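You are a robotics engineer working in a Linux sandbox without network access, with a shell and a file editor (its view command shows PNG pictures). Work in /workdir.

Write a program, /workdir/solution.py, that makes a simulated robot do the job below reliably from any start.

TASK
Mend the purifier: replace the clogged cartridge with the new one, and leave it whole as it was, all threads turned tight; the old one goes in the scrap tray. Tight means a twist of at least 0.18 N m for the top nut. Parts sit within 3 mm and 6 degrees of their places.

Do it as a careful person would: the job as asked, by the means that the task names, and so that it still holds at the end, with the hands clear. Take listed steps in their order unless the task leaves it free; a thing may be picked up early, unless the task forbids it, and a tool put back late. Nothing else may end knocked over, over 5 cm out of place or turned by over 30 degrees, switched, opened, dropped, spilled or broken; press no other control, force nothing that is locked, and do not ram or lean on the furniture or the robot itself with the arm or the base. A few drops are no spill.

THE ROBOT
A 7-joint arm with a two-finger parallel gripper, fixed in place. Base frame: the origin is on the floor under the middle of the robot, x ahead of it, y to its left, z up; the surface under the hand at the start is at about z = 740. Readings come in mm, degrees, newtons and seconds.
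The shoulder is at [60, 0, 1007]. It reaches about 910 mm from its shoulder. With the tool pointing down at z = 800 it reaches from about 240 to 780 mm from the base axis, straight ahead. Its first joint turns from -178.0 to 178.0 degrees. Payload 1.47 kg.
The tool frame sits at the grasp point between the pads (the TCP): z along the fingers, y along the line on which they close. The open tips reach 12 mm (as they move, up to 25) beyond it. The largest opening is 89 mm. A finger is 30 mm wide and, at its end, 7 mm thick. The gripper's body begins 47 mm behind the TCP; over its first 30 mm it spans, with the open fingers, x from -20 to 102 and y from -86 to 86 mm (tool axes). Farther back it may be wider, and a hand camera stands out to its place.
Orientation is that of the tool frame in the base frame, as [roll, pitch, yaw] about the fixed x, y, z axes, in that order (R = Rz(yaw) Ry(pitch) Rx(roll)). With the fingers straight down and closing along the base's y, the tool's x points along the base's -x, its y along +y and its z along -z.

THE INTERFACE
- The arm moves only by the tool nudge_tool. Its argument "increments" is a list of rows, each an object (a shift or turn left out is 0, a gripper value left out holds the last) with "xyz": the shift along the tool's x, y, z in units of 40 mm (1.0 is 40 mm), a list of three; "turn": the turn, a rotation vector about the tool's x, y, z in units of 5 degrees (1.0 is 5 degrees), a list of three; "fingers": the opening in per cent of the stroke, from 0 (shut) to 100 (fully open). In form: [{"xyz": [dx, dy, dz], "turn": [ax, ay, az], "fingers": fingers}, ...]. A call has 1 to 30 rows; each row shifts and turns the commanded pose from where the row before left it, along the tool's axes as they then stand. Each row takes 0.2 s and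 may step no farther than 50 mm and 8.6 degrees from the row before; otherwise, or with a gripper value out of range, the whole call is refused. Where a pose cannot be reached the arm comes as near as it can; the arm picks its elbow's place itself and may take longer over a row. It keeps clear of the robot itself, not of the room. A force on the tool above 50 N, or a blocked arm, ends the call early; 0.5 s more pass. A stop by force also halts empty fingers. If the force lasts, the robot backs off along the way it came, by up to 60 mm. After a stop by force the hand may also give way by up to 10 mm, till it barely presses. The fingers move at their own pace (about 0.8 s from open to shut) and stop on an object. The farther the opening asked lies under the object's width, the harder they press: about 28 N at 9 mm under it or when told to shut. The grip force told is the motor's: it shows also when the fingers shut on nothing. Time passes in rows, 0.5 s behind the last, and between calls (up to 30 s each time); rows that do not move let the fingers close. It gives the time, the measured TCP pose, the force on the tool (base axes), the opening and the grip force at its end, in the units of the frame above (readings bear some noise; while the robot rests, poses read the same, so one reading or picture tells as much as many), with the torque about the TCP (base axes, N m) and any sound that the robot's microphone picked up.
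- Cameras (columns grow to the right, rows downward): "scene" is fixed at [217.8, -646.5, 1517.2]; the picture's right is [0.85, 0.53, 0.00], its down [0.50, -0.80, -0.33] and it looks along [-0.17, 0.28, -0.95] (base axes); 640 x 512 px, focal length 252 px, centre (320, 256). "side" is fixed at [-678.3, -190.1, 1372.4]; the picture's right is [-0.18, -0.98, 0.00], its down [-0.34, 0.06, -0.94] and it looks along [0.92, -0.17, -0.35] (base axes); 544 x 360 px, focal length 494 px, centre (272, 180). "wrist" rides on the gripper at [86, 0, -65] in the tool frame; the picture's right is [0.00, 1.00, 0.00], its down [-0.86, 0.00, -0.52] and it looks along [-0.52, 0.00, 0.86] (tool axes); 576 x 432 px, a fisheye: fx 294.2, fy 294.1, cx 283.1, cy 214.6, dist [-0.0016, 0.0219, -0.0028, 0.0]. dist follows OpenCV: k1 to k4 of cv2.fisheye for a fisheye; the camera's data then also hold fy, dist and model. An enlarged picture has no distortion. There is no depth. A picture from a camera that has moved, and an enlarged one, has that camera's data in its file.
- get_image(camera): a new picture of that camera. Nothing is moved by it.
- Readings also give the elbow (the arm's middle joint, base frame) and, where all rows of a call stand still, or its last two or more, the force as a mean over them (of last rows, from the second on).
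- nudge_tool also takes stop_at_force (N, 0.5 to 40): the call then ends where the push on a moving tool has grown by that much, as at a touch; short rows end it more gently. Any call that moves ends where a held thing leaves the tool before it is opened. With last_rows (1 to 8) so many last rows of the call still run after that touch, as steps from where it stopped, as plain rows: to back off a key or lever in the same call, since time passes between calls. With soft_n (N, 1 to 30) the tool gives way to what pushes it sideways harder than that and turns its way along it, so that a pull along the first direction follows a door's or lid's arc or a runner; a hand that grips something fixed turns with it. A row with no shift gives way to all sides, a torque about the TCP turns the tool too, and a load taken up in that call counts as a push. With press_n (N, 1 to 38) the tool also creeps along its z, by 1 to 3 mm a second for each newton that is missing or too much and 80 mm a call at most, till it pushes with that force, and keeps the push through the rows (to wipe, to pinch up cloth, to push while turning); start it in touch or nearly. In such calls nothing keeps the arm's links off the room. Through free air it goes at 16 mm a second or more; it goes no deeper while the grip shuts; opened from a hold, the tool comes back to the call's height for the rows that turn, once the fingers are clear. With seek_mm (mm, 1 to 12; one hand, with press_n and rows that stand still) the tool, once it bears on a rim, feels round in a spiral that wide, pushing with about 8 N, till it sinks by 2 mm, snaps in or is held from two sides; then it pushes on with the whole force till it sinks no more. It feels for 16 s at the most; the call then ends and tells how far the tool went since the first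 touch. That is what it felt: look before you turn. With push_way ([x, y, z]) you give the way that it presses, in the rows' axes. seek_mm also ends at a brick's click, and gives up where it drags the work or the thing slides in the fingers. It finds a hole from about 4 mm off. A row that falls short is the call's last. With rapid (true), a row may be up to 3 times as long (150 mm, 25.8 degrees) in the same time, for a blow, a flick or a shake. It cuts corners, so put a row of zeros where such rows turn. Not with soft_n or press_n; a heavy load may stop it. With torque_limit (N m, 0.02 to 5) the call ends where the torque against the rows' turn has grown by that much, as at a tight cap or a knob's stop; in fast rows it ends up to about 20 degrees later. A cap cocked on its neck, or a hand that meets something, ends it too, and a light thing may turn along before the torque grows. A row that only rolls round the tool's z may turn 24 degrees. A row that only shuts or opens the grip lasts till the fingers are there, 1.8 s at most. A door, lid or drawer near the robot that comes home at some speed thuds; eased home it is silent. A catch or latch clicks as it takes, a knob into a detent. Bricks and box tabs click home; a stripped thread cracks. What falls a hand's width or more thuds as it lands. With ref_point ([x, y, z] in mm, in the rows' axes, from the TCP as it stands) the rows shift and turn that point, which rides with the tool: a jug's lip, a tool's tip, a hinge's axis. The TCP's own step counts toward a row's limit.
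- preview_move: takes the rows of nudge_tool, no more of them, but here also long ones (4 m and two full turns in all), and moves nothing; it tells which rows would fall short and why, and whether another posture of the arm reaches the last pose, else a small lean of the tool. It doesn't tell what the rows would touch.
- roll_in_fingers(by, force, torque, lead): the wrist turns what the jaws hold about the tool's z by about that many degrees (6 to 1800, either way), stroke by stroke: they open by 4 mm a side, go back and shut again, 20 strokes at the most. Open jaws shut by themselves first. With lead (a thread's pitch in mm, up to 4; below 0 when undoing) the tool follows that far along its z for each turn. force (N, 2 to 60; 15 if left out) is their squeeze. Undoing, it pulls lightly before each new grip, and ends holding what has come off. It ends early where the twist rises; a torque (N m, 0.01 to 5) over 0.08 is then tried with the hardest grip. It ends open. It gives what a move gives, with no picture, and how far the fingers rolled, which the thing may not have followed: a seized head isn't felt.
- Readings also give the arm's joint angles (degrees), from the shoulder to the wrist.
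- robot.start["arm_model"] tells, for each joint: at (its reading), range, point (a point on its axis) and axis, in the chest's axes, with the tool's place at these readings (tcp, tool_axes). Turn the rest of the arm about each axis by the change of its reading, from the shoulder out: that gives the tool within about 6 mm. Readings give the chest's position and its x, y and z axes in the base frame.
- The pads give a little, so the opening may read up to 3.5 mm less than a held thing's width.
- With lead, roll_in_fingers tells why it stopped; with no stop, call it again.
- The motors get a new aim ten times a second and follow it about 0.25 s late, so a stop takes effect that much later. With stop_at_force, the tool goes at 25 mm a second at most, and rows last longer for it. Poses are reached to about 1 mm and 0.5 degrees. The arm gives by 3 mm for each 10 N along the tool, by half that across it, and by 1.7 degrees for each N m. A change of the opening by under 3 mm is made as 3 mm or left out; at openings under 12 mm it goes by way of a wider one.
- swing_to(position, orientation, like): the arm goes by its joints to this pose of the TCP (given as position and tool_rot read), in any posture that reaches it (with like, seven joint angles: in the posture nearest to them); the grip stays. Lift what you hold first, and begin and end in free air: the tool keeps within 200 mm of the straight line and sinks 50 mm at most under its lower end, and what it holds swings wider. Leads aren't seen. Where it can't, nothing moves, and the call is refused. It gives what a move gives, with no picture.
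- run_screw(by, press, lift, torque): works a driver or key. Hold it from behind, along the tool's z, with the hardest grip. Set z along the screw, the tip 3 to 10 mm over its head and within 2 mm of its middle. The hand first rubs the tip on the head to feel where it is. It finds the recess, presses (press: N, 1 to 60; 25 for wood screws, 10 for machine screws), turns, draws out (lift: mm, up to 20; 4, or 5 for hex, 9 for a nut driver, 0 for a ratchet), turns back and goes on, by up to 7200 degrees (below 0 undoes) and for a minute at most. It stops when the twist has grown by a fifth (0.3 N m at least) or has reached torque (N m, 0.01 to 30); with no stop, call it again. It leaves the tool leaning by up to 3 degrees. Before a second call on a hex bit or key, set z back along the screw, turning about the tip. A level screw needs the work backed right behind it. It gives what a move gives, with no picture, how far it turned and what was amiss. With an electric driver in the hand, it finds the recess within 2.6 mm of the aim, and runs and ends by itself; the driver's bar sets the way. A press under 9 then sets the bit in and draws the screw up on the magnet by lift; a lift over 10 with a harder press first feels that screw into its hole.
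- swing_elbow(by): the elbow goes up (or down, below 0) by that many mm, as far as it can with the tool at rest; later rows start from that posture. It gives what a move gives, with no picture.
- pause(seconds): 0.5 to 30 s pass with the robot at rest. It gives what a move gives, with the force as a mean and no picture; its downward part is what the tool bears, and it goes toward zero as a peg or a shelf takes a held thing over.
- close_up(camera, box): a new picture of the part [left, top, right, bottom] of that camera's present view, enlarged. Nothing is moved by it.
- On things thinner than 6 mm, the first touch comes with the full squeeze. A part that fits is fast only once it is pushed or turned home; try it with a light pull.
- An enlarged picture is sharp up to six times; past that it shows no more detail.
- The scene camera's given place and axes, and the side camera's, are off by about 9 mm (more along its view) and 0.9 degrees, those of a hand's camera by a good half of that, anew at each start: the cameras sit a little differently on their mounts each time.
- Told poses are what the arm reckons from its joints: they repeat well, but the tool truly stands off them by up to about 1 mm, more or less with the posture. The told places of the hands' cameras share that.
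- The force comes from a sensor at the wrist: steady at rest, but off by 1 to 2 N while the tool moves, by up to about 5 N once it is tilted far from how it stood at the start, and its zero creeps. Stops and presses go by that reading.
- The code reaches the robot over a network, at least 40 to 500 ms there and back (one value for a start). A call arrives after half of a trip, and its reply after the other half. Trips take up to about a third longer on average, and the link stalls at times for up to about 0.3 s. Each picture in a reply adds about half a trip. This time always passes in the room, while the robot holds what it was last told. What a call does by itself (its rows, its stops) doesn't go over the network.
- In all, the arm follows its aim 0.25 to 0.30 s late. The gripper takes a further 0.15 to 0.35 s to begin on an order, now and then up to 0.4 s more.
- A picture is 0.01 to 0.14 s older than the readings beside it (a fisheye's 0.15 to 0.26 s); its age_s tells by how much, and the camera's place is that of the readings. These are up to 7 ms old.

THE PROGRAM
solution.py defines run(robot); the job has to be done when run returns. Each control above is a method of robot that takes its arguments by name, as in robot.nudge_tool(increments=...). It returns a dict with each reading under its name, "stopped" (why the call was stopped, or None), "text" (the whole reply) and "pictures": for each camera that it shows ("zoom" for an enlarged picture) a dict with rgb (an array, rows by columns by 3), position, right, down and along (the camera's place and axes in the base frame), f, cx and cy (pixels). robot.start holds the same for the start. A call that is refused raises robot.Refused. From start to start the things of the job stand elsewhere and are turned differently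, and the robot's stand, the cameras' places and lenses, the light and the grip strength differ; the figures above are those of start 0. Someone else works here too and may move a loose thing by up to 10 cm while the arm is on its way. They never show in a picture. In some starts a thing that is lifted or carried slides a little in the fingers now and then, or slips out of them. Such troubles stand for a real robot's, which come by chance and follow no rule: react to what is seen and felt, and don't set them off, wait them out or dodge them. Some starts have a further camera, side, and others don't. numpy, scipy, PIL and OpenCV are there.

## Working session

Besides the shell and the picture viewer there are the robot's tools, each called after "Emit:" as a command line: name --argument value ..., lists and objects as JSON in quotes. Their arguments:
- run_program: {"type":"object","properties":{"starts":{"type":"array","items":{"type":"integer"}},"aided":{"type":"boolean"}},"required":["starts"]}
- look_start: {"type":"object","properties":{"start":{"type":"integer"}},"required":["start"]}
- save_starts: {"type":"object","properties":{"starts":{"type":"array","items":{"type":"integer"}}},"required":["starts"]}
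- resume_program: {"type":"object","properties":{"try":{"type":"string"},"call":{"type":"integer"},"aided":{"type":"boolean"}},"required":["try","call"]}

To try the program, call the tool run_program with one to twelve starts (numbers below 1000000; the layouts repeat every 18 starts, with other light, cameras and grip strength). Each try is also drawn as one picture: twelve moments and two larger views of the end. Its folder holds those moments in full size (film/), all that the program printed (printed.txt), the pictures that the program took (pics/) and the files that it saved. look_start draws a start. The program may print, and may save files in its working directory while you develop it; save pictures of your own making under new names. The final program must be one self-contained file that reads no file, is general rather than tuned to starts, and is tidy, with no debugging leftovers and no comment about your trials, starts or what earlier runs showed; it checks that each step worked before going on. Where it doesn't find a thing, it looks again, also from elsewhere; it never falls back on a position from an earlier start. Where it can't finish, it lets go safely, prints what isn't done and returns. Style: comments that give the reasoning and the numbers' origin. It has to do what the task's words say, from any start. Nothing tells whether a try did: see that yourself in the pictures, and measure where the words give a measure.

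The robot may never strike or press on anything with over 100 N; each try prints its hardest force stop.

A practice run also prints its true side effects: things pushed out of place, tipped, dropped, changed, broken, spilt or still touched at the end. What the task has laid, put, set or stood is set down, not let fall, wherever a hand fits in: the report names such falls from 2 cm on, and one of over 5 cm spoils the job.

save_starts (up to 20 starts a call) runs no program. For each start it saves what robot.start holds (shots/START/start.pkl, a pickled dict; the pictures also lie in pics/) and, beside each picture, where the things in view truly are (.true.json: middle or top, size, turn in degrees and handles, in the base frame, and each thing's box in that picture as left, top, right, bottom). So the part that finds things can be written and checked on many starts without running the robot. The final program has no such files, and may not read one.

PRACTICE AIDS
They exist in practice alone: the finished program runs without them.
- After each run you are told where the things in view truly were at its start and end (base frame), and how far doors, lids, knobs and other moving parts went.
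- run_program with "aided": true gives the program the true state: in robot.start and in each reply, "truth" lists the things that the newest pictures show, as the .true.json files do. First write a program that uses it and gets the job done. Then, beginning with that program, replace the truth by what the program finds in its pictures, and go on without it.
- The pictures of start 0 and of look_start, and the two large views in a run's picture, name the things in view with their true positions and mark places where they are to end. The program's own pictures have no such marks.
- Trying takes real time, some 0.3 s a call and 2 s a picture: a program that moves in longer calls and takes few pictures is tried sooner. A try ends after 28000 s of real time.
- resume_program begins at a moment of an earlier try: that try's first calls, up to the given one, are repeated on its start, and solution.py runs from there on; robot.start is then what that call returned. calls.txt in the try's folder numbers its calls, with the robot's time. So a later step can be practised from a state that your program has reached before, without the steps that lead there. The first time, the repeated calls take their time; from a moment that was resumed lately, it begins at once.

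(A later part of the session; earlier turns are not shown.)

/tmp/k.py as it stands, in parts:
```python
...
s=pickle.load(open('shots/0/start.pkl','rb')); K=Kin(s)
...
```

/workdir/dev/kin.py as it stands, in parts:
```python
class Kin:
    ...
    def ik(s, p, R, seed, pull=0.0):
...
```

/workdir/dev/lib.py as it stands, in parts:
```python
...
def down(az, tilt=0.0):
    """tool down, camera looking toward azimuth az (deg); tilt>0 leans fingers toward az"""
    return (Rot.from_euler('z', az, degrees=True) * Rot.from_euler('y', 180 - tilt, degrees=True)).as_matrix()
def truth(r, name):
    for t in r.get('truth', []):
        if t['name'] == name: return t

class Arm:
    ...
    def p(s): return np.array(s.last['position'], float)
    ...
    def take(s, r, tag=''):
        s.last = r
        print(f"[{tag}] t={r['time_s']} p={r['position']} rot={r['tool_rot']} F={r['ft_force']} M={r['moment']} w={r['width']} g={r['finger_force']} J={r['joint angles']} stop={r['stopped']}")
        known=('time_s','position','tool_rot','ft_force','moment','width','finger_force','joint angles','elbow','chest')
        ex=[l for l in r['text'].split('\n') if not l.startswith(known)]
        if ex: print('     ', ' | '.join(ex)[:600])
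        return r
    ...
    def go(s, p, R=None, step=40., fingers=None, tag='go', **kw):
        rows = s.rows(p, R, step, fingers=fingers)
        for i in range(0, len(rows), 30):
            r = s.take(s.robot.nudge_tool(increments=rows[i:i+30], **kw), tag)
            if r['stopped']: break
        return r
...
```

View /tmp/a.png

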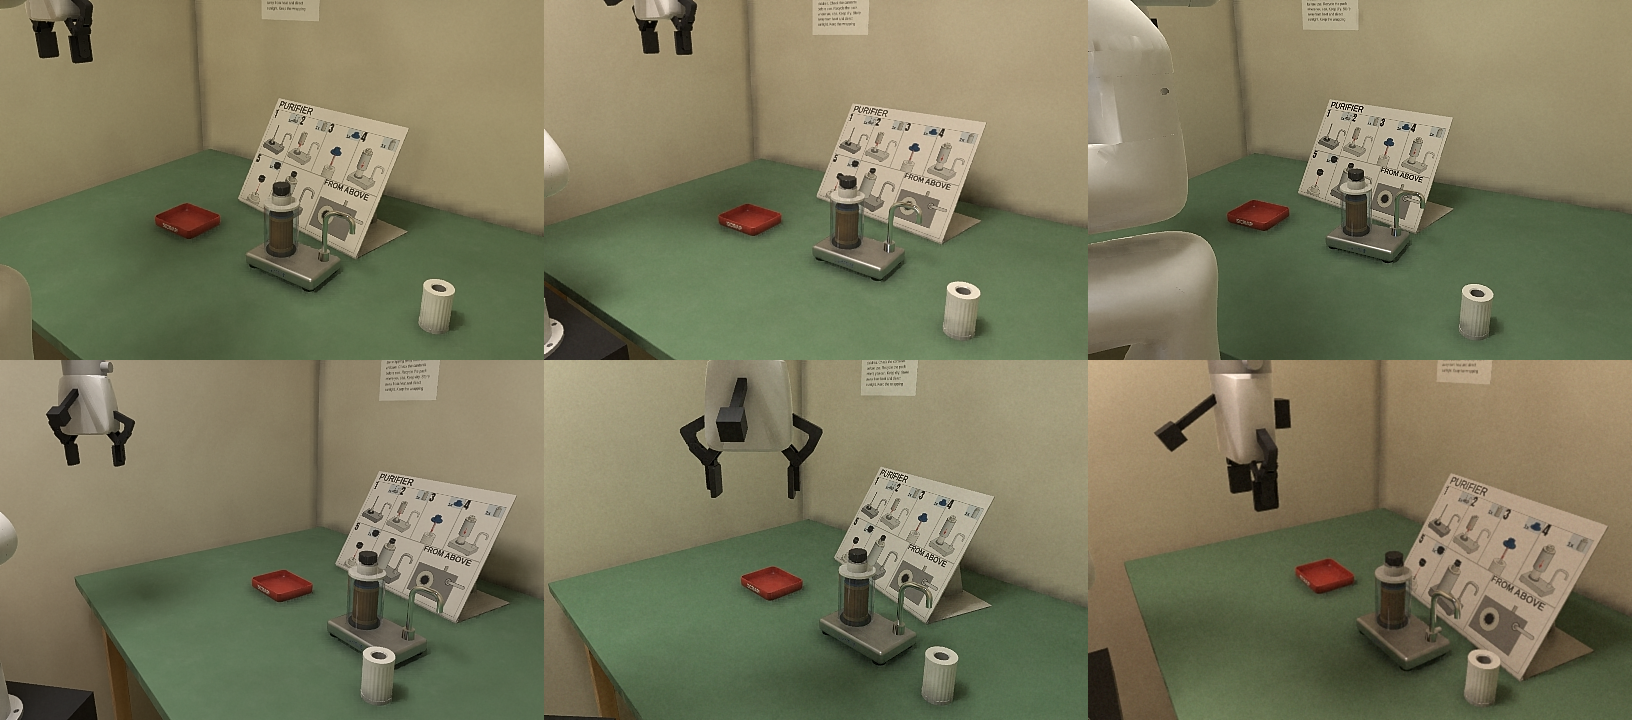

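```bash
cd /workdir; cat >> dev/lib.py <<'E'
def hand(az, tilt=0.0): return down(az, tilt) @ np.diag([-1., -1, 1])
def eul(R): return list(Rot.from_matrix(R).as_euler('xyz', degrees=True))
def az_of(p): return math.degrees(math.atan2(p[1], p[0] - 60))
def swing(a, K, p, R):
    q, e = K.ik(np.array(p, float), R, [az_of(p), 10, 0, 70, 0, 60, 0])
    return a.take(a.robot.swing_to(position=[float(v) for v in p], orientation=eul(R), like=[float(v) for v in q]), 'swing')
E
cat > dev/e3.py <<'E'
def run(robot):
    a = Arm(robot); K = Kin(robot.start)
    h = truth(robot.start, 'filter housing'); c = np.array(h['centre']); az = az_of(c)
    f = np.array([math.cos(math.radians(az)), math.sin(math.radians(az)), 0])
    swing(a, K, c - 100*f + [0,0,300], hand(az, 31))
    r = robot.get_image(camera='wrist')
    r = a.go([c[0], c[1], 1000], hand(az, 31))
    r = robot.get_image(camera='wrist')
    R = hand(az)
    r = a.go([c[0], c[1], 970], R)
    r = robot.get_image(camera='wrist')
    r = a.go([c[0], c[1], 927], R, step=20, fingers=60)
    r = a.go([c[0], c[1], 927], R, step=20, fingers=60)
    r = robot.get_image(camera='wrist')
    r = a.take(robot.roll_in_fingers(by=-360, lead=-1.0, force=20), 'roll')
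    r = robot.get_image(camera='wrist'); print(truth(r,'top nut'))
    r = a.take(robot.roll_in_fingers(by=-1800, lead=-1.0, force=20), 'roll')
    r = robot.get_image(camera='wrist'); print(truth(r,'top nut'))
E
cat dev/lib.py dev/kin.py dev/e3.py > solution.py
```

```text
(no output)
```

Emit:
run_program --starts '[0]' --aided true

```text
start 0: the program ran to its end; ended at 115 s after 13 calls; force stops 0; side effects: none; picture: runs/004_start0/film.png
truly, at the start (base frame, mm): new cartridge middle [208.0, -639.0, 778.0], turned 14.0 degrees; pressure plate middle [465.0, -465.0, 866.0], turned -135.0 degrees; filter housing middle [465.0, -465.0, 836.0], turned -135.0 degrees; top nut middle [465.0, -465.0, 910.0], turned -135.0 degrees; clogged cartridge middle [465.0, -465.0, 818.0], turned -135.0 degrees; scrap tray top [670.0, -260.0, 744.0], turned -135.0 degrees
truly, at the end (base frame, mm): new cartridge middle [208.0, -639.0, 778.0], turned 14.0 degrees; pressure plate middle [465.0, -465.0, 866.0], turned -135.0 degrees; filter housing middle [465.0, -465.0, 836.0], turned -135.0 degrees; top nut middle [465.0, -465.0, 914.0], turned 35.0 degrees; clogged cartridge middle [465.0, -465.0, 818.0], turned -135.0 degrees; scrap tray top [670.0, -260.0, 744.0], turned -135.0 degrees; purifier base middle [437.0, -508.0, 825.0], turned -135.0 degrees; leaflet middle [672.0, -640.0, 873.0], turned -152.0 degrees; scrap tray middle [670.0, -260.0, 752.0], turned -135.0 degrees
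[swing] t=2.6 p=[399.5, -389.5, 1136.3] rot=[179.9, -30.8, -49.1] F=[-0.2, 0.1, 0.0] M=[-0.01, -0.04, 0.0] w=88.7 g=0.1 J=[-48.3, -15.2, -0.4, 116.9, -0.5, 47.5, 0.6] stop=None
[go] t=4.9 p=[465.5, -464.8, 999.4] rot=[179.9, -31.3, -48.7] F=[-0.2, 0.0, 0.1] M=[0.01, -0.03, 0.02] w=88.7 g=0.1 J=[-47.3, 8.1, -1.7, 114.4, 0.6, 26.3, -0.6] stop=None
      joints allow a turn about the tool's z of: [180.0, -180.0]
[go] t=6.6 p=[464.6, -465.3, 970.8] rot=[-179.9, -0.2, -48.7] F=[0.1, 0.0, 0.4] M=[0.01, 0.01, -0.01] w=88.7 g=0.1 J=[-47.6, 29.3, -2.0, 76.6, 1.1, 73.9, -0.9] stop=None
      joints allow a turn about the tool's z of: [190.0, -190.0]
[go] t=8.0 p=[465.8, -464.4, 927.3] rot=[-179.9, 0.3, -49.2] F=[-0.2, 0.0, 0.4] M=[0.0, -0.04, 0.0] w=52.9 g=0.1 J=[-47.3, 30.9, -2.2, 81.2, 1.4, 68.2, -0.5] stop=None
      joints allow a turn about the tool's z of: [190.0, -190.0]
[go] t=9.0 p=[464.6, -465.0, 926.6] rot=[-179.9, 0.0, -48.9] F=[-0.1, -0.2, 0.5] M=[0.02, -0.03, -0.01] w=52.9 g=0.0 J=[-47.4, 30.6, -2.2, 81.9, 1.3, 67.5, -0.9] stop=None
      joints allow a turn about the tool's z of: [190.0, -190.0]
[roll] t=46.9 p=[465.1, -465.4, 928.2] rot=[-179.8, -0.1, -49.2] F=[-0.3, 0.1, -0.3] M=[0.0, -0.05, -0.01] w=54.1 g=0.1 J=[-42.0, 30.8, -9.3, 81.7, 5.3, 67.8, -2.9] stop=None
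      mean force: [-0.24, 0.23, -0.21] | fingers rolled: -360.0 | strokes: 4
{'name': 'top nut', 'centre': [465.0, -465.0, 911.0], 'size': [36.0, 36.0, 20.0], 'yaw': -135.0, 'tilt': 0, 'foot_top_z': [901.0, 921.0]}
[roll] t=115.0 p=[465.3, -465.1, 930.9] rot=[-179.4, -0.3, 121.0] F=[-0.7, 0.4, 0.1] M=[-0.05, -0.11, -0.01] w=54.1 g=0.1 J=[-57.5, 31.4, 11.9, 80.5, -7.2, 69.3, -165.7] stop=None
      mean force: [-0.56, 0.45, 0.06] | fingers rolled: -890.0 | strokes: 6
{'name': 'top nut', 'centre': [465.0, -465.0, 914.0], 'size': [36.0, 36.0, 20.0], 'yaw': 35.0, 'tilt': 0, 'foot_top_z': [904.0, 924.0]}
```

```bash
cd /workdir; cat > dev/m.py <<'E'
import sys
from PIL import Image
out=sys.argv[1]; cols=int(sys.argv[2]); fs=sys.argv[3:]
ims=[Image.open(f).convert('RGB') for f in fs]
w=max(i.width for i in ims); h=max(i.height for i in ims)
M=Image.new('RGB',(w*cols,h*((len(ims)+cols-1)//cols)))
for j,i in enumerate(ims): M.paste(i,(j%cols*w,j//cols*h))
M.save(out)
E
ls runs/004_start0/pics; python3 dev/m.py /tmp/a.png 3 runs/004_start0/pics/0{02,04,06,09,11,13}_wrist.png
```

```text
000_scene.json
000_scene.png
000_side.json
000_side.png
000_wrist.json
000_wrist.png
002_wrist.json
002_wrist.png
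004_wrist.json
004_wrist.png
007_wrist.json
007_wrist.png
010_wrist.json
010_wrist.png
013_wrist.json
013_wrist.png
016_wrist.json
016_wrist.png
Traceback (most recent call last):
  File "/workdir/dev/m.py", line 4, in <module>
    ims=[Image.open(f).convert('RGB') for f in fs]
         ~~~~~~~~~~^^^
    fp = builtins.open(filename, "rb")
FileNotFoundError: [Errno 2] No such file or directory: 'runs/004_start0/pics/006_wrist.png'
```

View /tmp/a.png

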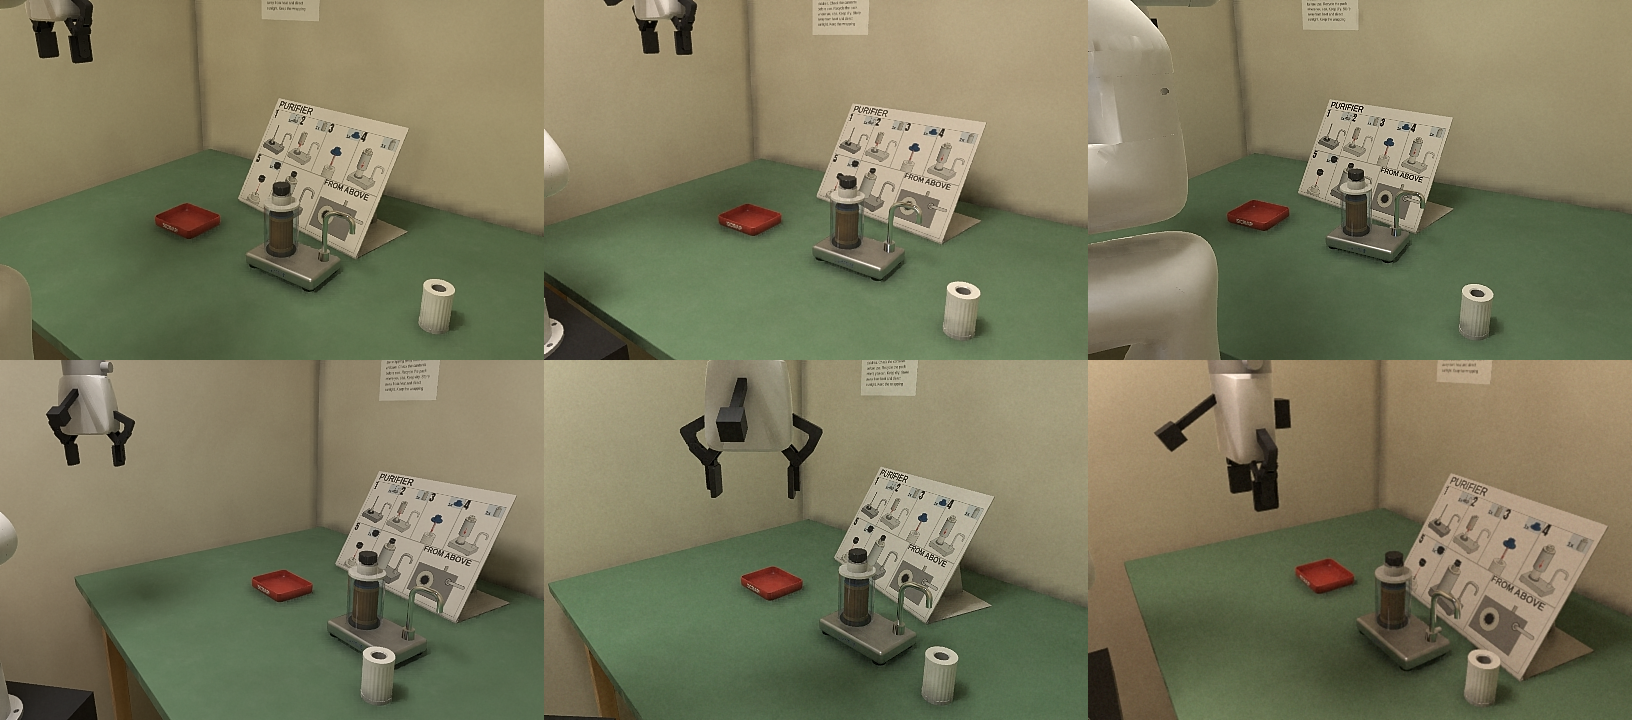

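```bash
cd /workdir; python3 dev/m.py /tmp/a.png 2 runs/004_start0/pics/0{02,04,07,10}_wrist.png; cat runs/004_start0/calls.txt
```

```text
1 2.6 s swing_to
2 2.9 s get_image
3 4.9 s nudge_tool
4 5.1 s get_image
5 6.6 s nudge_tool
6 6.7 s get_image
7 8.0 s nudge_tool
8 9.0 s nudge_tool
9 9.1 s get_image
10 46.9 s roll_in_fingers
11 47.0 s get_image
12 115.0 s roll_in_fingers
13 115.1 s get_image
```

View /tmp/a.png

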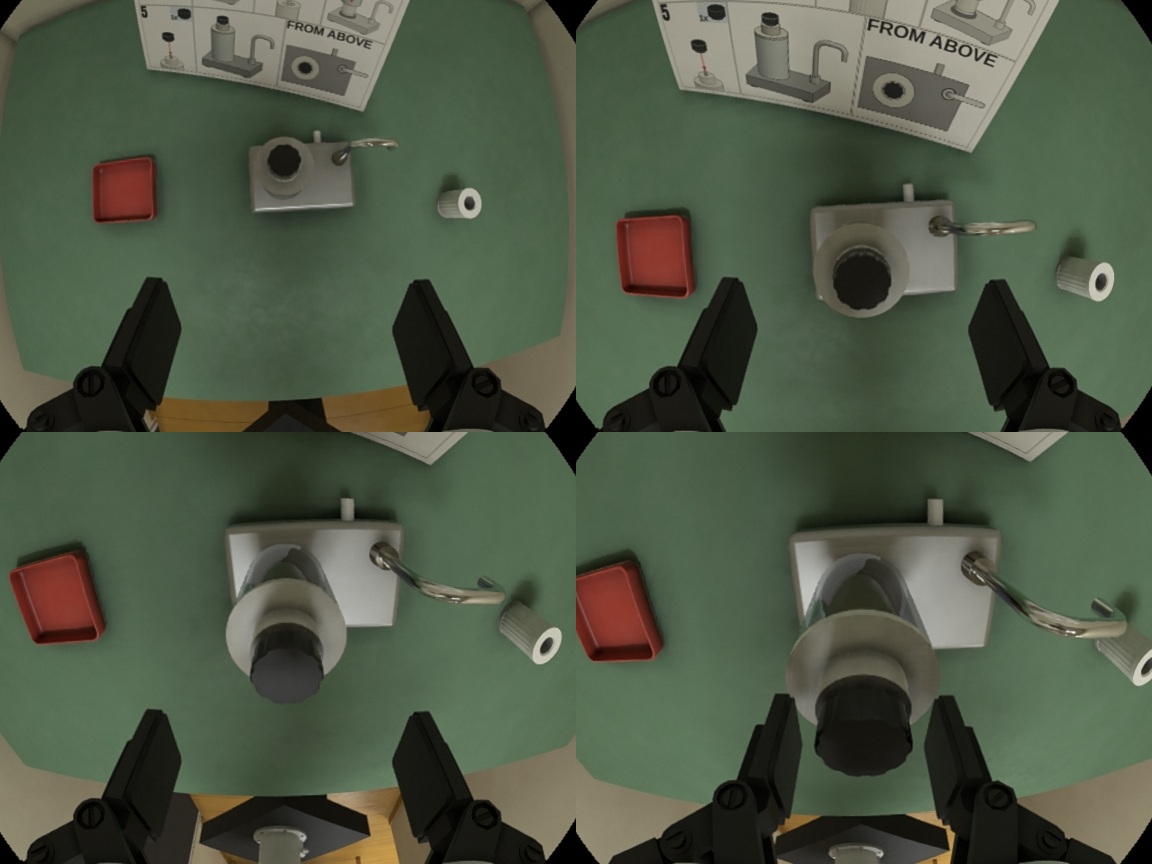

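```bash
cd /workdir; cat > dev/e4.py <<'E'
def run(robot):
    a = Arm(robot)
    for i in range(5):
        r = a.take(robot.roll_in_fingers(by=-1800, lead=-1.25, force=20), 'roll')
        r2 = robot.get_image(camera='wrist'); print(truth(r2,'top nut'))
        if r['stopped'] or r['finger_force']>3: break
    r = a.go(a.p+[0,0,25], None, step=10, stop_at_force=10)
    r2 = robot.get_image(camera='wrist'); print(truth(r2,'top nut'))
    robot.close_up(camera='wrist', box=[200, 190, 380, 370])
    for i in range(3): a.take(robot.nudge_tool(increments=[{}]), 'zero')
    for i in range(4): a.take(robot.nudge_tool(increments=[{'xyz':[0.3/40,0,0]}]), 'x.3')
    for i in range(4): a.take(robot.nudge_tool(increments=[{'xyz':[0,0,-1/40]}]), 'z-1')
    for i in range(3): a.take(robot.nudge_tool(increments=[{'xyz':[0,0,-20/40]}]), 'z-20')
    a.take(robot.pause(seconds=1), 'pause')
E
cat dev/lib.py dev/kin.py dev/e4.py > solution.py
```

```text
(no output)
```

Emit:
resume_program --try "004_start0" --call 12 --aided true

```text
start 0: the program ran to its end; ended at 228 s after 22 calls; force stops 0; side effects: purifier nut is still touched; picture: runs/005_start0/film.png
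truly, at the start (base frame, mm): new cartridge middle [208.0, -639.0, 778.0], turned 14.0 degrees; pressure plate middle [465.0, -465.0, 866.0], turned -135.0 degrees; filter housing middle [465.0, -465.0, 836.0], turned -135.0 degrees; top nut middle [465.0, -465.0, 910.0], turned -135.0 degrees; clogged cartridge middle [465.0, -465.0, 818.0], turned -135.0 degrees; scrap tray top [670.0, -260.0, 744.0], turned -135.0 degrees
truly, at the end (base frame, mm): new cartridge middle [208.0, -639.0, 778.0], turned 14.0 degrees; pressure plate middle [465.0, -465.0, 866.0], turned -135.0 degrees; filter housing middle [465.0, -465.0, 836.0], turned -135.0 degrees; top nut middle [464.0, -464.0, 1012.0], turned 27.0 degrees; clogged cartridge middle [465.0, -465.0, 818.0], turned -135.0 degrees; scrap tray top [670.0, -260.0, 744.0], turned -135.0 degrees; purifier base middle [437.0, -508.0, 825.0], turned -135.0 degrees; leaflet middle [672.0, -640.0, 873.0], turned -152.0 degrees; scrap tray middle [670.0, -260.0, 752.0], turned -135.0 degrees
2, 73.6, -157.8] stop=None
      joints allow a turn about the tool's z of: [350.0, -20.0]
[x.3] t=219.0 p=[464.1, -463.9, 966.0] rot=[179.8, -0.1, 111.2] F=[-0.5, 0.5, -0.7] M=[-0.07, -0.09, -0.03] w=35.5 g=27.1 J=[-55.2, 29.5, 8.5, 77.4, -4.2, 73.5, -157.8] stop=None
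      joints allow a turn about the tool's z of: [350.0, -20.0]
[x.3] t=219.9 p=[464.1, -463.9, 965.8] rot=[179.8, -0.2, 111.2] F=[-0.5, 0.4, -0.4] M=[-0.06, -0.1, -0.03] w=35.5 g=28.4 J=[-55.2, 29.6, 8.5, 77.3, -4.2, 73.5, -157.8] stop=None
      joints allow a turn about the tool's z of: [350.0, -20.0]
[z-1] t=220.7 p=[464.1, -463.9, 966.7] rot=[179.8, -0.2, 111.2] F=[-0.5, 0.5, -0.6] M=[-0.07, -0.1, -0.03] w=35.5 g=27.6 J=[-55.2, 29.5, 8.5, 77.2, -4.1, 73.7, -157.8] stop=None
      joints allow a turn about the tool's z of: [350.0, -20.0]
[z-1] t=221.6 p=[464.0, -463.8, 967.5] rot=[179.8, -0.2, 111.2] F=[-0.5, 0.4, -0.6] M=[-0.06, -0.1, -0.03] w=35.5 g=27.5 J=[-55.2, 29.5, 8.5, 77.1, -4.1, 73.8, -157.8] stop=None
      joints allow a turn about the tool's z of: [350.0, -20.0]
[z-1] t=222.4 p=[464.0, -463.9, 968.7] rot=[179.8, -0.2, 111.2] F=[-0.4, 0.3, -0.6] M=[-0.04, -0.09, -0.03] w=35.5 g=28.1 J=[-55.2, 29.5, 8.5, 76.9, -4.1, 74.0, -157.8] stop=None
      joints allow a turn about the tool's z of: [350.0, -20.0]
[z-1] t=223.2 p=[464.2, -463.6, 969.7] rot=[179.8, -0.2, 111.2] F=[-0.4, 0.5, -0.5] M=[-0.07, -0.08, -0.03] w=35.5 g=28.3 J=[-55.2, 29.5, 8.5, 76.8, -4.1, 74.2, -157.8] stop=None
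      joints allow a turn about the tool's z of: [350.0, -20.0]
[z-20] t=224.2 p=[464.1, -463.7, 989.3] rot=[179.8, -0.1, 111.2] F=[-0.2, 0.5, -0.2] M=[-0.06, -0.06, -0.03] w=35.5 g=28.3 J=[-55.0, 29.3, 8.6, 73.9, -4.1, 77.2, -157.9] stop=None
      joints allow a turn about the tool's z of: [350.0, -20.0]
[z-20] t=225.1 p=[463.8, -463.9, 1008.9] rot=[179.8, -0.2, 111.2] F=[-0.5, 0.4, -0.8] M=[-0.06, -0.09, -0.02] w=35.5 g=28.3 J=[-54.9, 29.5, 8.6, 70.4, -4.0, 80.6, -158.0] stop=None
      joints allow a turn about the tool's z of: [350.0, -20.0]
[z-20] t=226.1 p=[464.4, -463.4, 1029.3] rot=[179.8, -0.2, 111.3] F=[-0.4, 0.6, -0.4] M=[-0.08, -0.08, -0.02] w=35.5 g=28.0 J=[-54.6, 29.9, 8.6, 66.4, -4.1, 84.1, -158.0] stop=None
      joints allow a turn about the tool's z of: [350.0, -20.0]
[pause] t=227.7 p=[464.2, -463.5, 1029.4] rot=[179.8, -0.2, 111.2] F=[-0.5, 0.3, -0.3] M=[-0.04, -0.1, -0.03] w=35.5 g=27.5 J=[-54.6, 29.9, 8.6, 66.4, -4.1, 84.1, -158.0] stop=None
      mean force: [-0.49, 0.41, -0.39]
```

```bash
ls /workdir/runs/*5_*/pics
```

```text
019_wrist.json
019_wrist.png
022_wrist.json
022_wrist.png
024_wrist.json
024_wrist.png
025_zoom.json
025_zoom.png
```

```bash
cd /workdir; head -24 runs/005_start0/printed.txt | grep -v "joints allow" | cut -c1-250;  cat runs/005_start0/calls.txt | sed -n 10,20p; ls -la --time-style=full-iso runs/004_start0 runs/004_start0/pics runs/005_start0/pics| grep -v json; python3 dev/m.py /tmp/a.png 2 runs/005_start0/pics/024_wrist.png runs/005_start0/pics/025_zoom.png
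```

```text
[roll] t=179.1 p=[465.2, -464.7, 933.7] rot=[-179.8, 0.1, 111.3] F=[-0.5, 0.3, -0.2] M=[-0.03, -0.1, -0.02] w=54.1 g=0.1 J=[-55.4, 30.6, 8.8, 81.0, -5.0, 68.7, -157.3] stop=None
      mean force: [-0.54, 0.3, -0.01] | fingers rolled: -710.0 | strokes: 5
{'name': 'top nut', 'centre': [465.0, -465.0, 917.0], 'size': [36.0, 36.0, 20.0], 'yaw': 27.0, 'tilt': 0, 'foot_top_z': [907.0, 927.0]}
[roll] t=211.7 p=[464.7, -464.9, 941.0] rot=[179.8, -0.1, 111.2] F=[-0.5, 0.5, -0.3] M=[-0.06, -0.11, -0.03] w=35.5 g=28.1 J=[-55.3, 30.4, 8.5, 80.1, -4.3, 69.9, -157.7] stop=it has come off its thread and is still held
      fingers rolled: -360.0 | strokes: 3 | stopped: it has come off its thread and is still held
{'name': 'top nut', 'centre': [465.0, -465.0, 924.0], 'size': [36.0, 36.0, 20.0], 'yaw': 27.0, 'tilt': 0, 'foot_top_z': [914.0, 934.0]}
[go] t=213.5 p=[464.6, -464.5, 965.6] rot=[179.8, -0.1, 111.2] F=[-0.4, 0.3, -0.5] M=[-0.04, -0.09, -0.03] w=35.5 g=27.6 J=[-55.2, 29.8, 8.5, 77.1, -4.2, 73.6, -157.8] stop=None
{'name': 'top nut', 'centre': [465.0, -465.0, 949.0], 'size': [36.0, 36.0, 20.0], 'yaw': 27.0, 'tilt': 0, 'foot_top_z': [938.0, 959.0]}
[zero] t=214.8 p=[464.6, -464.6, 965.9] rot=[179.8, -0.2, 111.2] F=[-0.4, 0.4, -0.6] M=[-0.05, -0.09, -0.03] w=35.5 g=27.9 J=[-55.2, 29.8, 8.5, 77.0, -4.2, 73.6, -157.8] stop=None
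[zero] t=215.6 p=[464.6, -464.6, 965.9] rot=[179.8, -0.2, 111.2] F=[-0.6, 0.4, -0.6] M=[-0.05, -0.11, -0.03] w=35.5 g=27.8 J=[-55.2, 29.8, 8.5, 77.0, -4.2, 73.6, -157.8] stop=None
[zero] t=216.5 p=[464.6, -464.6, 965.9] rot=[179.8, -0.2, 111.2] F=[-0.5, 0.4, -0.6] M=[-0.05, -0.1, -0.03] w=35.5 g=27.6 J=[-55.2, 29.8, 8.5, 77.0, -4.2, 73.6, -157.8] stop=None
[x.3] t=217.3 p=[464.6, -464.6, 965.9] rot=[179.8, -0.2, 111.2] F=[-0.5, 0.5, -0.7] M=[-0.07, -0.1, -0.03] w=35.5 g=27.9 J=[-55.2, 29.8, 8.5, 77.0, -4.2, 73.7, -157.8] stop=None
[x.3] t=218.2 p=[464.6, -464.6, 965.9] rot=[179.8, -0.2, 111.2] F=[-0.4, 0.2, -0.3] M=[-0.02, -0.09, -0.03] w=35.5 g=27.8 J=[-55.2, 29.8, 8.5, 77.0, -4.2, 73.6, -157.8] stop=None
[x.3] t=219.0 p=[464.1, -463.9, 966.0] rot=[179.8, -0.1, 111.2] F=[-0.5, 0.5, -0.7] M=[-0.07, -0.09, -0.03] w=35.5 g=27.1 J=[-55.2, 29.5, 8.5, 77.4, -4.2, 73.5, -157.8] stop=None
[x.3] t=219.9 p=[464.1, -463.9, 965.8] rot=[179.8, -0.2, 111.2] F=[-0.5, 0.4, -0.4] M=[-0.06, -0.1, -0.03] w=35.5 g=28.4 J=[-55.2, 29.6, 8.5, 77.3, -4.2, 73.5, -157.8] stop=None
[z-1] t=220.7 p=[464.1, -463.9, 966.7] rot=[179.8, -0.2, 111.2] F=[-0.5, 0.5, -0.6] M=[-0.07, -0.1, -0.03] w=35.5 g=27.6 J=[-55.2, 29.5, 8.5, 77.2, -4.1, 73.7, -157.8] stop=None
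10 46.9 s roll_in_fingers
11 47.0 s get_image
12 115.0 s roll_in_fingers
13 179.1 s roll_in_fingers
14 179.3 s get_image
15 211.7 s roll_in_fingers
16 211.8 s get_image
17 213.5 s nudge_tool
18 213.7 s get_image
19 213.8 s close_up
20 214.8 s nudge_tool
runs/004_start0:
total 864
drwxr-xr-x 4 agent agent   4096 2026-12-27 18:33:20.462001580 +0000 .
drwxr-xr-x 6 agent agent   4096 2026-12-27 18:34:27.514004408 +0000 ..
-rw-r--r-- 1 agent agent    259 1970-01-01 00:00:00.000000000 +0000 calls.txt
drwxr-xr-x 2 agent agent   4096 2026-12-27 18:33:20.450001580 +0000 film
-rw-r--r-- 1 agent agent 848807 1970-01-01 00:00:00.000000000 +0000 film.png
drwxr-xr-x 2 agent agent   4096 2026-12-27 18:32:53.342374082 +0000 pics
-rw-r--r-- 1 agent agent   1900 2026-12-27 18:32:53.350000437 +0000 printed.txt
-rw-r--r-- 1 agent agent   4947 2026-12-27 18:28:14.424748204 +0000 solution.py

runs/004_start0/pics:
total 2624
drwxr-xr-x 2 agent agent   4096 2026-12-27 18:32:53.342374082 +0000 .
drwxr-xr-x 4 agent agent   4096 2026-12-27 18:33:20.462001580 +0000 ..
-rw-r--r-- 1 agent agent 502701 1970-01-01 00:00:00.000000000 +0000 000_scene.png
-rw-r--r-- 1 agent agent 281198 1970-01-01 00:00:00.000000000 +0000 000_side.png
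-rw-r--r-- 1 agent agent 271762 1970-01-01 00:00:00.000000000 +0000 000_wrist.png
-rw-r--r-- 1 agent agent 257228 1970-01-01 00:00:00.000000000 +0000 002_wrist.png
-rw-r--r-- 1 agent agent 267870 1970-01-01 00:00:00.000000000 +0000 004_wrist.png
-rw-r--r-- 1 agent agent 261108 1970-01-01 00:00:00.000000000 +0000 007_wrist.png
-rw-r--r-- 1 agent agent 262569 1970-01-01 00:00:00.000000000 +0000 010_wrist.png
-rw-r--r-- 1 agent agent 258818 1970-01-01 00:00:00.000000000 +0000 013_wrist.png
-rw-r--r-- 1 agent agent 260657 1970-01-01 00:00:00.000000000 +0000 016_wrist.png

runs/005_start0/pics:
total 1148
drwxr-xr-x 2 agent agent   4096 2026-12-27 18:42:50.118030199 +0000 .
drwxr-xr-x 4 agent agent   4096 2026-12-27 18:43:58.426028489 +0000 ..
-rw-r--r-- 1 agent agent 269379 1970-01-01 00:00:00.000000000 +0000 019_wrist.png
-rw-r--r-- 1 agent agent 269691 1970-01-01 00:00:00.000000000 +0000 022_wrist.png
-rw-r--r-- 1 agent agent 266728 1970-01-01 00:00:00.000000000 +0000 024_wrist.png
-rw-r--r-- 1 agent agent 336844 1970-01-01 00:00:00.000000000 +0000 025_zoom.png
```

View /tmp/a.png

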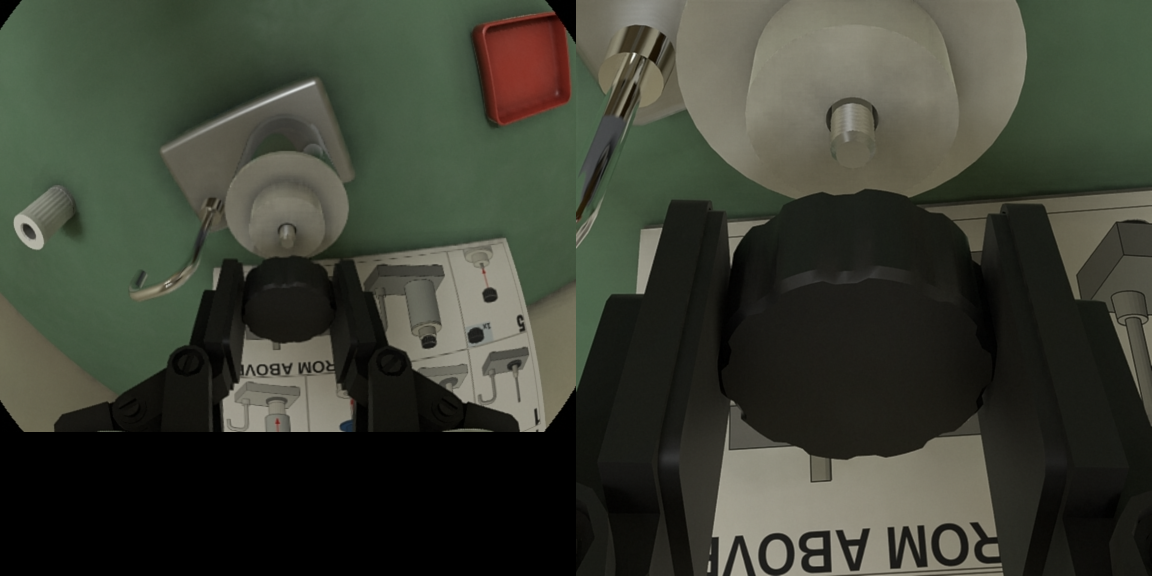

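```bash
cd /workdir; cat > dev/lib2.py <<'E'
import math, pickle, time
import numpy as np
import cv2
from scipy.spatial.transform import Rotation as Rot
UP = np.array([0, 0, 1.])
def rot_of(r): return Rot.from_euler('xyz', r['tool_rot'], degrees=True).as_matrix()
def hand(az, tilt=0.0, roll=0.0):
    return (Rot.from_euler('ZYZ', [az, 180 - tilt, 180 + roll], degrees=True)).as_matrix()
def eul(R): return [float(v) for v in Rot.from_matrix(R).as_euler('xyz', degrees=True)]
def az_of(p): return math.degrees(math.atan2(p[1], p[0] - 60))
def fw(az): return np.array([math.cos(math.radians(az)), math.sin(math.radians(az)), 0])
def at(p, z): return np.array([p[0], p[1], z], float)
def truth(r, name):
    for t in r.get('truth', []):
        if t['name'] == name: return t
def pct(w): return float(np.clip(w / 0.887, 0, 100))
class Arm:
    def __init__(s, robot):
        s.robot = robot; s.last = robot.start; s.aim = (s.p, s.R); s.shots = []; s.t0 = time.time(); s.seen = {}
    @property
    def p(s): return np.array(s.last['position'], float)
    @property
    def R(s): return rot_of(s.last)
    def take(s, r, tag=''):
        s.last = r
        d = np.round(s.p - s.aim[0], 1); e = np.round(Rot.from_matrix(s.R @ s.aim[1].T).as_rotvec(degrees=True), 1)
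        print(f"[{tag}] {r['time_s']}/{time.time()-s.t0:.0f} p={r['position']} d={d} e={e} F={r['ft_force']} Mz={r['moment'][2]} w={r['width']} g={r['finger_force']} J={[round(v) for v in r['joint angles']]} {r['stopped'] or ''}")
        known=('time_s','position','tool_rot','ft_force','moment','width','finger_force','joint angles','elbow','chest','joints allow','mean force','stopped')
        ex=[l for l in r['text'].split('\n') if not l.startswith(known)]
        if ex: print('     ', ' | '.join(ex)[:400])
        if r['stopped'] or 'out of reach' in r['text']: s.aim = (s.p, s.R)
        return r
    def rows(s, p, R=None, step=45., turn=8.):
        p0, R0 = s.aim
        if R is None: R = R0
        p = np.array(p, float); d = p - p0
        rv = Rot.from_matrix(R0.T @ R).as_rotvec(degrees=True)
        n = max(1, math.ceil(np.linalg.norm(d) / step), math.ceil(np.linalg.norm(rv) / turn))
        out = []; Rc = R0
        for i in range(n):
            out.append({'xyz': [float(v) for v in Rc.T @ d / n / 40], 'turn': [float(v) for v in rv / n / 5]})
            Rc = Rc @ Rot.from_rotvec(rv / n, degrees=True).as_matrix()
        s.aim = (p, R)
        return out
    def roll(s, deg, step=24.):
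        n = math.ceil(abs(deg) / step)
        s.aim = (s.aim[0], s.aim[1] @ Rot.from_euler('z', deg, degrees=True).as_matrix())
        return [{'turn': [0, 0, deg / n / 5]} for _ in range(n)]
    def do(s, rows, tag='', **kw):
        for i in range(0, len(rows), 30):
            r = s.take(s.robot.nudge_tool(increments=rows[i:i+30], **kw), tag)
            if r['stopped']: break
        return r
    def go(s, p, R=None, step=45., w=None, tag='go', **kw):
        rows = s.rows(p, R, step)
        if w is not None: rows[0]['fingers'] = pct(w)
        return s.do(rows, tag, **kw)
    def grip(s, w, tag='grip'): return s.do([{'fingers': pct(w)}], tag)
    def swing(s, K, p, R):
        q, e = K.ik(np.array(p, float), R, [az_of(p), 10, 0, 70, 0, 60, 0])
        s.aim = (np.array(p, float), R)
        return s.take(s.robot.swing_to(position=[float(v) for v in p], orientation=eul(R), like=[float(v) for v in q]), 'swing')
    def shot(s, tag, box=None, cam='wrist'):
        r = s.robot.get_image(camera=cam) if box is None else s.robot.close_up(camera=cam, box=box)
        pic = list(r['pictures'].values())[0]
        s.shots.append(dict(tag=tag, pic=pic, p=s.p, R=s.R, w=s.last['width'], truth=r.get('truth')))
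        for t in r.get('truth', []): s.seen[t['name']] = t
        pickle.dump(s.shots, open('shots.pkl', 'wb'))
        return r
    def tr(s, name):
        t = s.seen[name]; print('   truth', name, t.get('centre'), t.get('tilt'), t['yaw']); return np.array(t.get('centre', t.get('top')))
E
cat > dev/e5.py <<'E'
def run(robot):
    a = Arm(robot); K = Kin(robot.start)
    h = truth(robot.start, 'filter housing'); c = np.array(h['centre']); az = az_of(c); f = fw(az)
    a.swing(K, at(c - 130*f, 1170), hand(az, 31)); a.shot('look')
    Z = [170, 170, 400, 400]
    a.go(at(c - 30*f, 975), hand(az, 30)); a.shot('c1', [160, 100, 410, 350])
    a.go(at(c - 20*f, 955), hand(az)); a.shot('c2', Z)
    a.do(a.roll(-120)); a.shot('c3', Z)
    a.do(a.roll(240)); a.shot('c4', Z)
    a.do(a.rows(at(c, 945)) + a.roll(30))
    a.go(at(c, 926.5), w=50, step=15); a.shot('c5', Z)
    for i in range(10):
        a.grip(0)
        a.do(a.rows(a.aim[0] + 1.0*UP) + a.roll(-300) + a.rows(a.aim[0] + 1.04*UP), 'turn')
        a.shot('undo', Z); a.tr('top nut')
        if a.last['ft_force'][2] > -1.5:
            r = a.go(a.aim[0] + 4*UP, stop_at_force=5, tag='pull')
            if not r['stopped']: break
        a.do([{'fingers': pct(46)}] + a.rows(a.aim[0] - 1.0*UP) + a.roll(300), 'back')
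    a.do(a.rows(a.aim[0] + 8*UP) + a.roll(150)); a.shot('nut held', Z); a.tr('top nut')
    park = np.array([60, 0, 0]) + 500 * fw(az + 14)
    a.do(a.rows(at(park, 945), hand(az + 14)) + a.rows(at(park, 780)))
    a.go(at(park, 755), step=3, stop_at_force=3, tag='set')
    a.shot('nut down', Z); a.tr('top nut')
    a.do([{'fingers': pct(55)}] + a.rows(at(park, 830))); a.shot('nut park', Z); a.tr('top nut')
    a.do(a.rows(at(park, 950)) + a.rows(at(c, 950), hand(az, 30))); a.shot('h1', Z); a.shot('h1w')
    a.go(at(c - 100*f, 930), hand(az, 0)); a.shot('h2', [170, 20, 400, 250])
E
cat dev/lib2.py dev/kin.py dev/e5.py > solution.py
```

```text
(no output)
```

Emit:
run_program --starts '[0,1]' --aided true

```text
start 0: the program ran to its end; ended at 107 s after 60 calls; force stops 0; side effects: none; picture: runs/006_start0/film.png
truly, at the start (base frame, mm): new cartridge middle [208.0, -639.0, 778.0], turned 14.0 degrees; pressure plate middle [465.0, -465.0, 866.0], turned -135.0 degrees; filter housing middle [465.0, -465.0, 836.0], turned -135.0 degrees; top nut middle [465.0, -465.0, 910.0], turned -135.0 degrees; clogged cartridge middle [465.0, -465.0, 818.0], turned -135.0 degrees; scrap tray top [670.0, -260.0, 744.0], turned -135.0 degrees
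truly, at the end (base frame, mm): new cartridge middle [208.0, -639.0, 778.0], turned 14.0 degrees; pressure plate middle [465.0, -465.0, 866.0], turned -135.0 degrees; filter housing middle [465.0, -465.0, 836.0], turned -135.0 degrees; top nut middle [471.0, -287.0, 750.0], turned -30.0 degrees; clogged cartridge middle [465.0, -465.0, 818.0], turned -135.0 degrees; scrap tray top [670.0, -260.0, 744.0], turned -135.0 degrees; purifier base middle [437.0, -508.0, 825.0], turned -135.0 degrees; scrap tray middle [670.0, -260.0, 752.0], turned -135.0 degrees; leaflet middle [672.0, -640.0, 873.0], turned -152.0 degrees
 on the tool changed by as much as was asked; the commanded pose now lies on the row's line, as far along as the tool got
[back] 77.4/163 p=[464.8, -465.0, 931.7] d=[-0.5  0.3  0.3] e=[-0.3 -0.5 -0.4] F=[-0.5, 0.1, -0.1] Mz=-0.01 w=46.1 g=0.1 J=[-27, 34, -30, 81, 17, 70, 140] 
[grip] 78.8/166 p=[464.9, -465.2, 931.7] d=[-0.4  0.1  0.3] e=[-0.  -0.1 -0.3] F=[-2.8, 0.0, 0.2] Mz=0.01 w=35.5 g=28.0 J=[-27, 34, -30, 81, 17, 70, 140] 
[turn] 82.5/174 p=[465.0, -464.9, 932.9] d=[-0.3  0.4 -0.5] e=[ 0.  -0.1 -0.1] F=[-1.2, -0.6, -1.8] Mz=0.02 w=35.5 g=28.6 J=[-63, 32, 19, 81, -11, 69, -144] 
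   truth top nut [465.0, -465.0, 917.0] 0 166.0
[back] 86.7/180 p=[465.3, -465.0, 932.9] d=[0.  0.3 0.5] e=[-0.1 -0.4 -0.4] F=[-0.5, 0.1, -0.2] Mz=-0.01 w=45.6 g=0.0 J=[-27, 34, -31, 81, 18, 70, 140] 
[grip] 88.0/182 p=[465.1, -465.4, 932.7] d=[-0.2 -0.1  0.3] e=[-0.1 -0.4 -0.3] F=[-0.7, -0.1, 0.3] Mz=0.0 w=35.5 g=27.8 J=[-27, 34, -31, 81, 18, 70, 140] 
[turn] 91.6/189 p=[465.4, -465.0, 935.0] d=[0.1 0.3 0.5] e=[-0.  -0.3  0.1] F=[-0.5, 0.3, -0.4] Mz=-0.01 w=35.5 g=27.7 J=[-63, 32, 19, 81, -10, 69, -144] 
   truth top nut [466.0, -465.0, 920.0] 0 106.0
[pull] 92.7/192 p=[465.4, -465.0, 938.4] d=[ 0.1  0.3 -0.1] e=[-0.  -0.3 -0. ] F=[-0.6, 0.2, -0.4] Mz=-0.01 w=35.5 g=27.7 J=[-63, 32, 19, 80, -10, 70, -144] 
[] 94.9/195 p=[464.9, -465.2, 947.2] d=[-0.4  0.1  0.7] e=[-0.3 -0.1  0. ] F=[-0.4, 0.4, -0.6] Mz=-0.01 w=35.5 g=27.7 J=[-44, 30, -7, 80, 3, 70, -2] 
   truth top nut [466.0, -465.0, 932.0] 0 -44.0
[] 98.2/200 p=[471.0, -287.3, 781.1] d=[ 1.1 -0.9  1.1] e=[ 0.1 -0.2 -0.2] F=[-0.5, 0.3, -0.3] Mz=-0.01 w=35.5 g=28.6 J=[-36, 22, 2, 121, -1, 36, 0] 
[set] 100.3/203 p=[470.6, -286.6, 765.7] d=[ 0.7 -0.2 10.7] e=[ 0.1 -0.2 -0.2] F=[-0.5, 0.4, 0.5] Mz=-0.01 w=35.5 g=27.9 J=[-36, 24, 1, 122, -1, 34, 0] stopped in row 8: the force on the tool changed by as much as was asked; the commanded pose now lies on the row's line, as far along as the tool got
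   truth top nut [471.0, -287.0, 750.0] 0 -30.0
[] 102.2/205 p=[469.8, -286.0, 829.3] d=[-0.1  0.4 -0.7] e=[-0.   0.   0.1] F=[-0.7, 0.5, -0.2] Mz=-0.02 w=54.4 g=0.1 J=[-36, 16, 1, 121, 0, 43, 0] 
   truth top nut [471.0, -287.0, 750.0] 0 -30.0
[] 104.6/208 p=[466.0, -464.2, 951.4] d=[1.  0.8 1.4] e=[-0.1  0.3  0.3] F=[0.1, 0.4, 0.2] Mz=-0.03 w=54.7 g=0.2 J=[-42, 12, -6, 117, 3, 21, -2] 
[go] 106.5/212 p=[399.2, -389.4, 930.4] d=[-0.1  0.2  0.4] e=[-0.4 -0.3  0.1] F=[-0.7, 0.3, 0.2] Mz=-0.02 w=54.7 g=0.1 J=[-42, 10, -7, 110, 2, 59, -1]

start 1: the program ran to its end; ended at 103 s after 53 calls; force stops 2, the hardest at 99 N; side effects: purifier base was pushed out of place; picture: runs/006_start1/film.png
truly, at the start (base frame, mm): new cartridge middle [231.0, -473.0, 778.0], turned 99.0 degrees; pressure plate middle [394.0, -607.0, 866.0], turned -135.0 degrees; filter housing middle [394.0, -607.0, 836.0], turned -135.0 degrees; top nut middle [394.0, -607.0, 910.0], turned -135.0 degrees; clogged cartridge middle [394.0, -607.0, 818.0], turned -135.0 degrees; scrap tray top [600.0, -402.0, 744.0], turned -135.0 degrees
truly, at the end (base frame, mm): new cartridge middle [231.0, -473.0, 778.0], turned 99.0 degrees; pressure plate middle [403.0, -369.0, 866.0], turned -89.0 degrees; filter housing middle [404.0, -370.0, 836.0], turned -87.0 degrees; top nut middle [403.0, -370.0, 916.0], turned -58.0 degrees; clogged cartridge middle [403.0, -369.0, 818.0], turned -89.0 degrees; scrap tray top [600.0, -402.0, 744.0], turned -135.0 degrees; purifier base middle [414.0, -420.0, 825.0], turned -89.0 degrees; scrap tray middle [600.0, -402.0, 752.0], turned -135.0 degrees; leaflet middle [569.0, -793.0, 873.0], turned -131.0 degrees
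4] F=[0.2, 4.6, -2.7] Mz=-0.02 w=34.8 g=24.6 J=[-66, 55, 12, 41, -10, 85, -147] 
   truth top nut [394.0, -607.0, 916.0] 0 -135.0
[back] 82.8/178 p=[394.0, -606.9, 932.4] d=[ 0.   0.1 -0.3] e=[-0.3  0.1 -0. ] F=[0.1, -0.3, -0.5] Mz=0.0 w=46.1 g=0.1 J=[-50, 57, -31, 42, 25, 86, 142] 
[grip] 84.1/180 p=[394.0, -606.9, 932.8] d=[0.  0.1 0.1] e=[ 0.1 -0.2 -0. ] F=[1.0, 1.6, 1.9] Mz=0.02 w=34.8 g=25.5 J=[-50, 57, -30, 40, 25, 87, 142] 
[turn] 87.8/189 p=[394.4, -606.4, 934.1] d=[ 0.4  0.6 -0.7] e=[ 0.1 -0.2  0.3] F=[0.7, 3.2, 0.3] Mz=0.0 w=34.8 g=24.5 J=[-66, 55, 12, 41, -9, 85, -147] 
   truth top nut [394.0, -607.0, 917.0] 0 165.0
[pull] 89.1/193 p=[394.4, -606.5, 934.1] d=[ 0.4  0.5 -4.7] e=[ 0.2 -0.3  0.3] F=[0.6, 3.1, -4.1] Mz=0.0 w=34.8 g=24.8 J=[-66, 55, 12, 41, -9, 85, -147] 
[] 91.4/198 p=[394.0, -607.2, 934.7] d=[  0.   -0.2 -12.1] e=[ 1.  -0.  -0.3] F=[1.1, 1.7, -19.5] Mz=-0.01 w=34.8 g=24.3 J=[-58, 58, -9, 35, 8, 88, -2] 
   truth top nut [395.0, -606.0, 917.0] 0 14.0
[] 94.2/211 p=[406.9, -373.5, 924.5] d=[  7.   -6.8 144.5] e=[-1.1 -1.3  0.1] F=[2.3, 0.2, -13.0] Mz=0.03 w=34.5 g=24.9 J=[-41, 9, -7, 114, 2, 56, -1] stopped in row 9: the force on the tool passed its limit at 99 N (the readings are from after the stop); the commanded pose is now the measured one
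      stops so far: 1, the hardest at 99 N
[set] 95.4/214 p=[406.9, -373.5, 924.6] d=[  7.   -6.8 169.6] e=[-0.1 -0.1  0. ] F=[-3.0, 5.8, -4.8] Mz=0.01 w=34.5 g=24.5 J=[-41, 9, -7, 114, 2, 55, -1] stopped in row 2: the force on the tool changed by as much as was asked; the commanded pose now lies on the row's line, as far along as the tool got
      stops so far: 1, the hardest at 99 N
   truth top nut [404.0, -370.0, 917.0] 0 27.0
[] 98.0/220 p=[407.3, -374.8, 904.3] d=[ 7.4 -8.1 74.3] e=[-0.9 -0.7 -0.1] F=[-2.5, 3.0, 6.6] Mz=0.05 w=55.7 g=1.6 J=[-40, 10, -7, 117, 2, 51, -1] stopped in row 4: the force on the tool passed its limit at 61 N (the readings are from after the stop); the commanded pose is now the measured one
      stops so far: 2, the hardest at 99 N
   truth top nut [404.0, -370.0, 917.0] 0 28.0
[] 100.7/226 p=[393.8, -607.5, 947.1] d=[-0.2 -0.5 -2.9] e=[-0.1 -0.4 -0.2] F=[-0.1, 0.2, -0.9] Mz=0.01 w=55.7 g=0.0 J=[-51, 26, -12, 98, 11, 26, -7] 
      stops so far: 2, the hardest at 99 N
[go] 102.9/229 p=[345.9, -520.2, 926.6] d=[ 0.1 -0.8 -3.4] e=[-0.5 -0.3 -0.1] F=[-0.4, -0.1, -0.8] Mz=0.01 w=55.7 g=0.0 J=[-50, 26, -14, 90, 7, 64, -4] 
      stops so far: 2, the hardest at 99 N
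```

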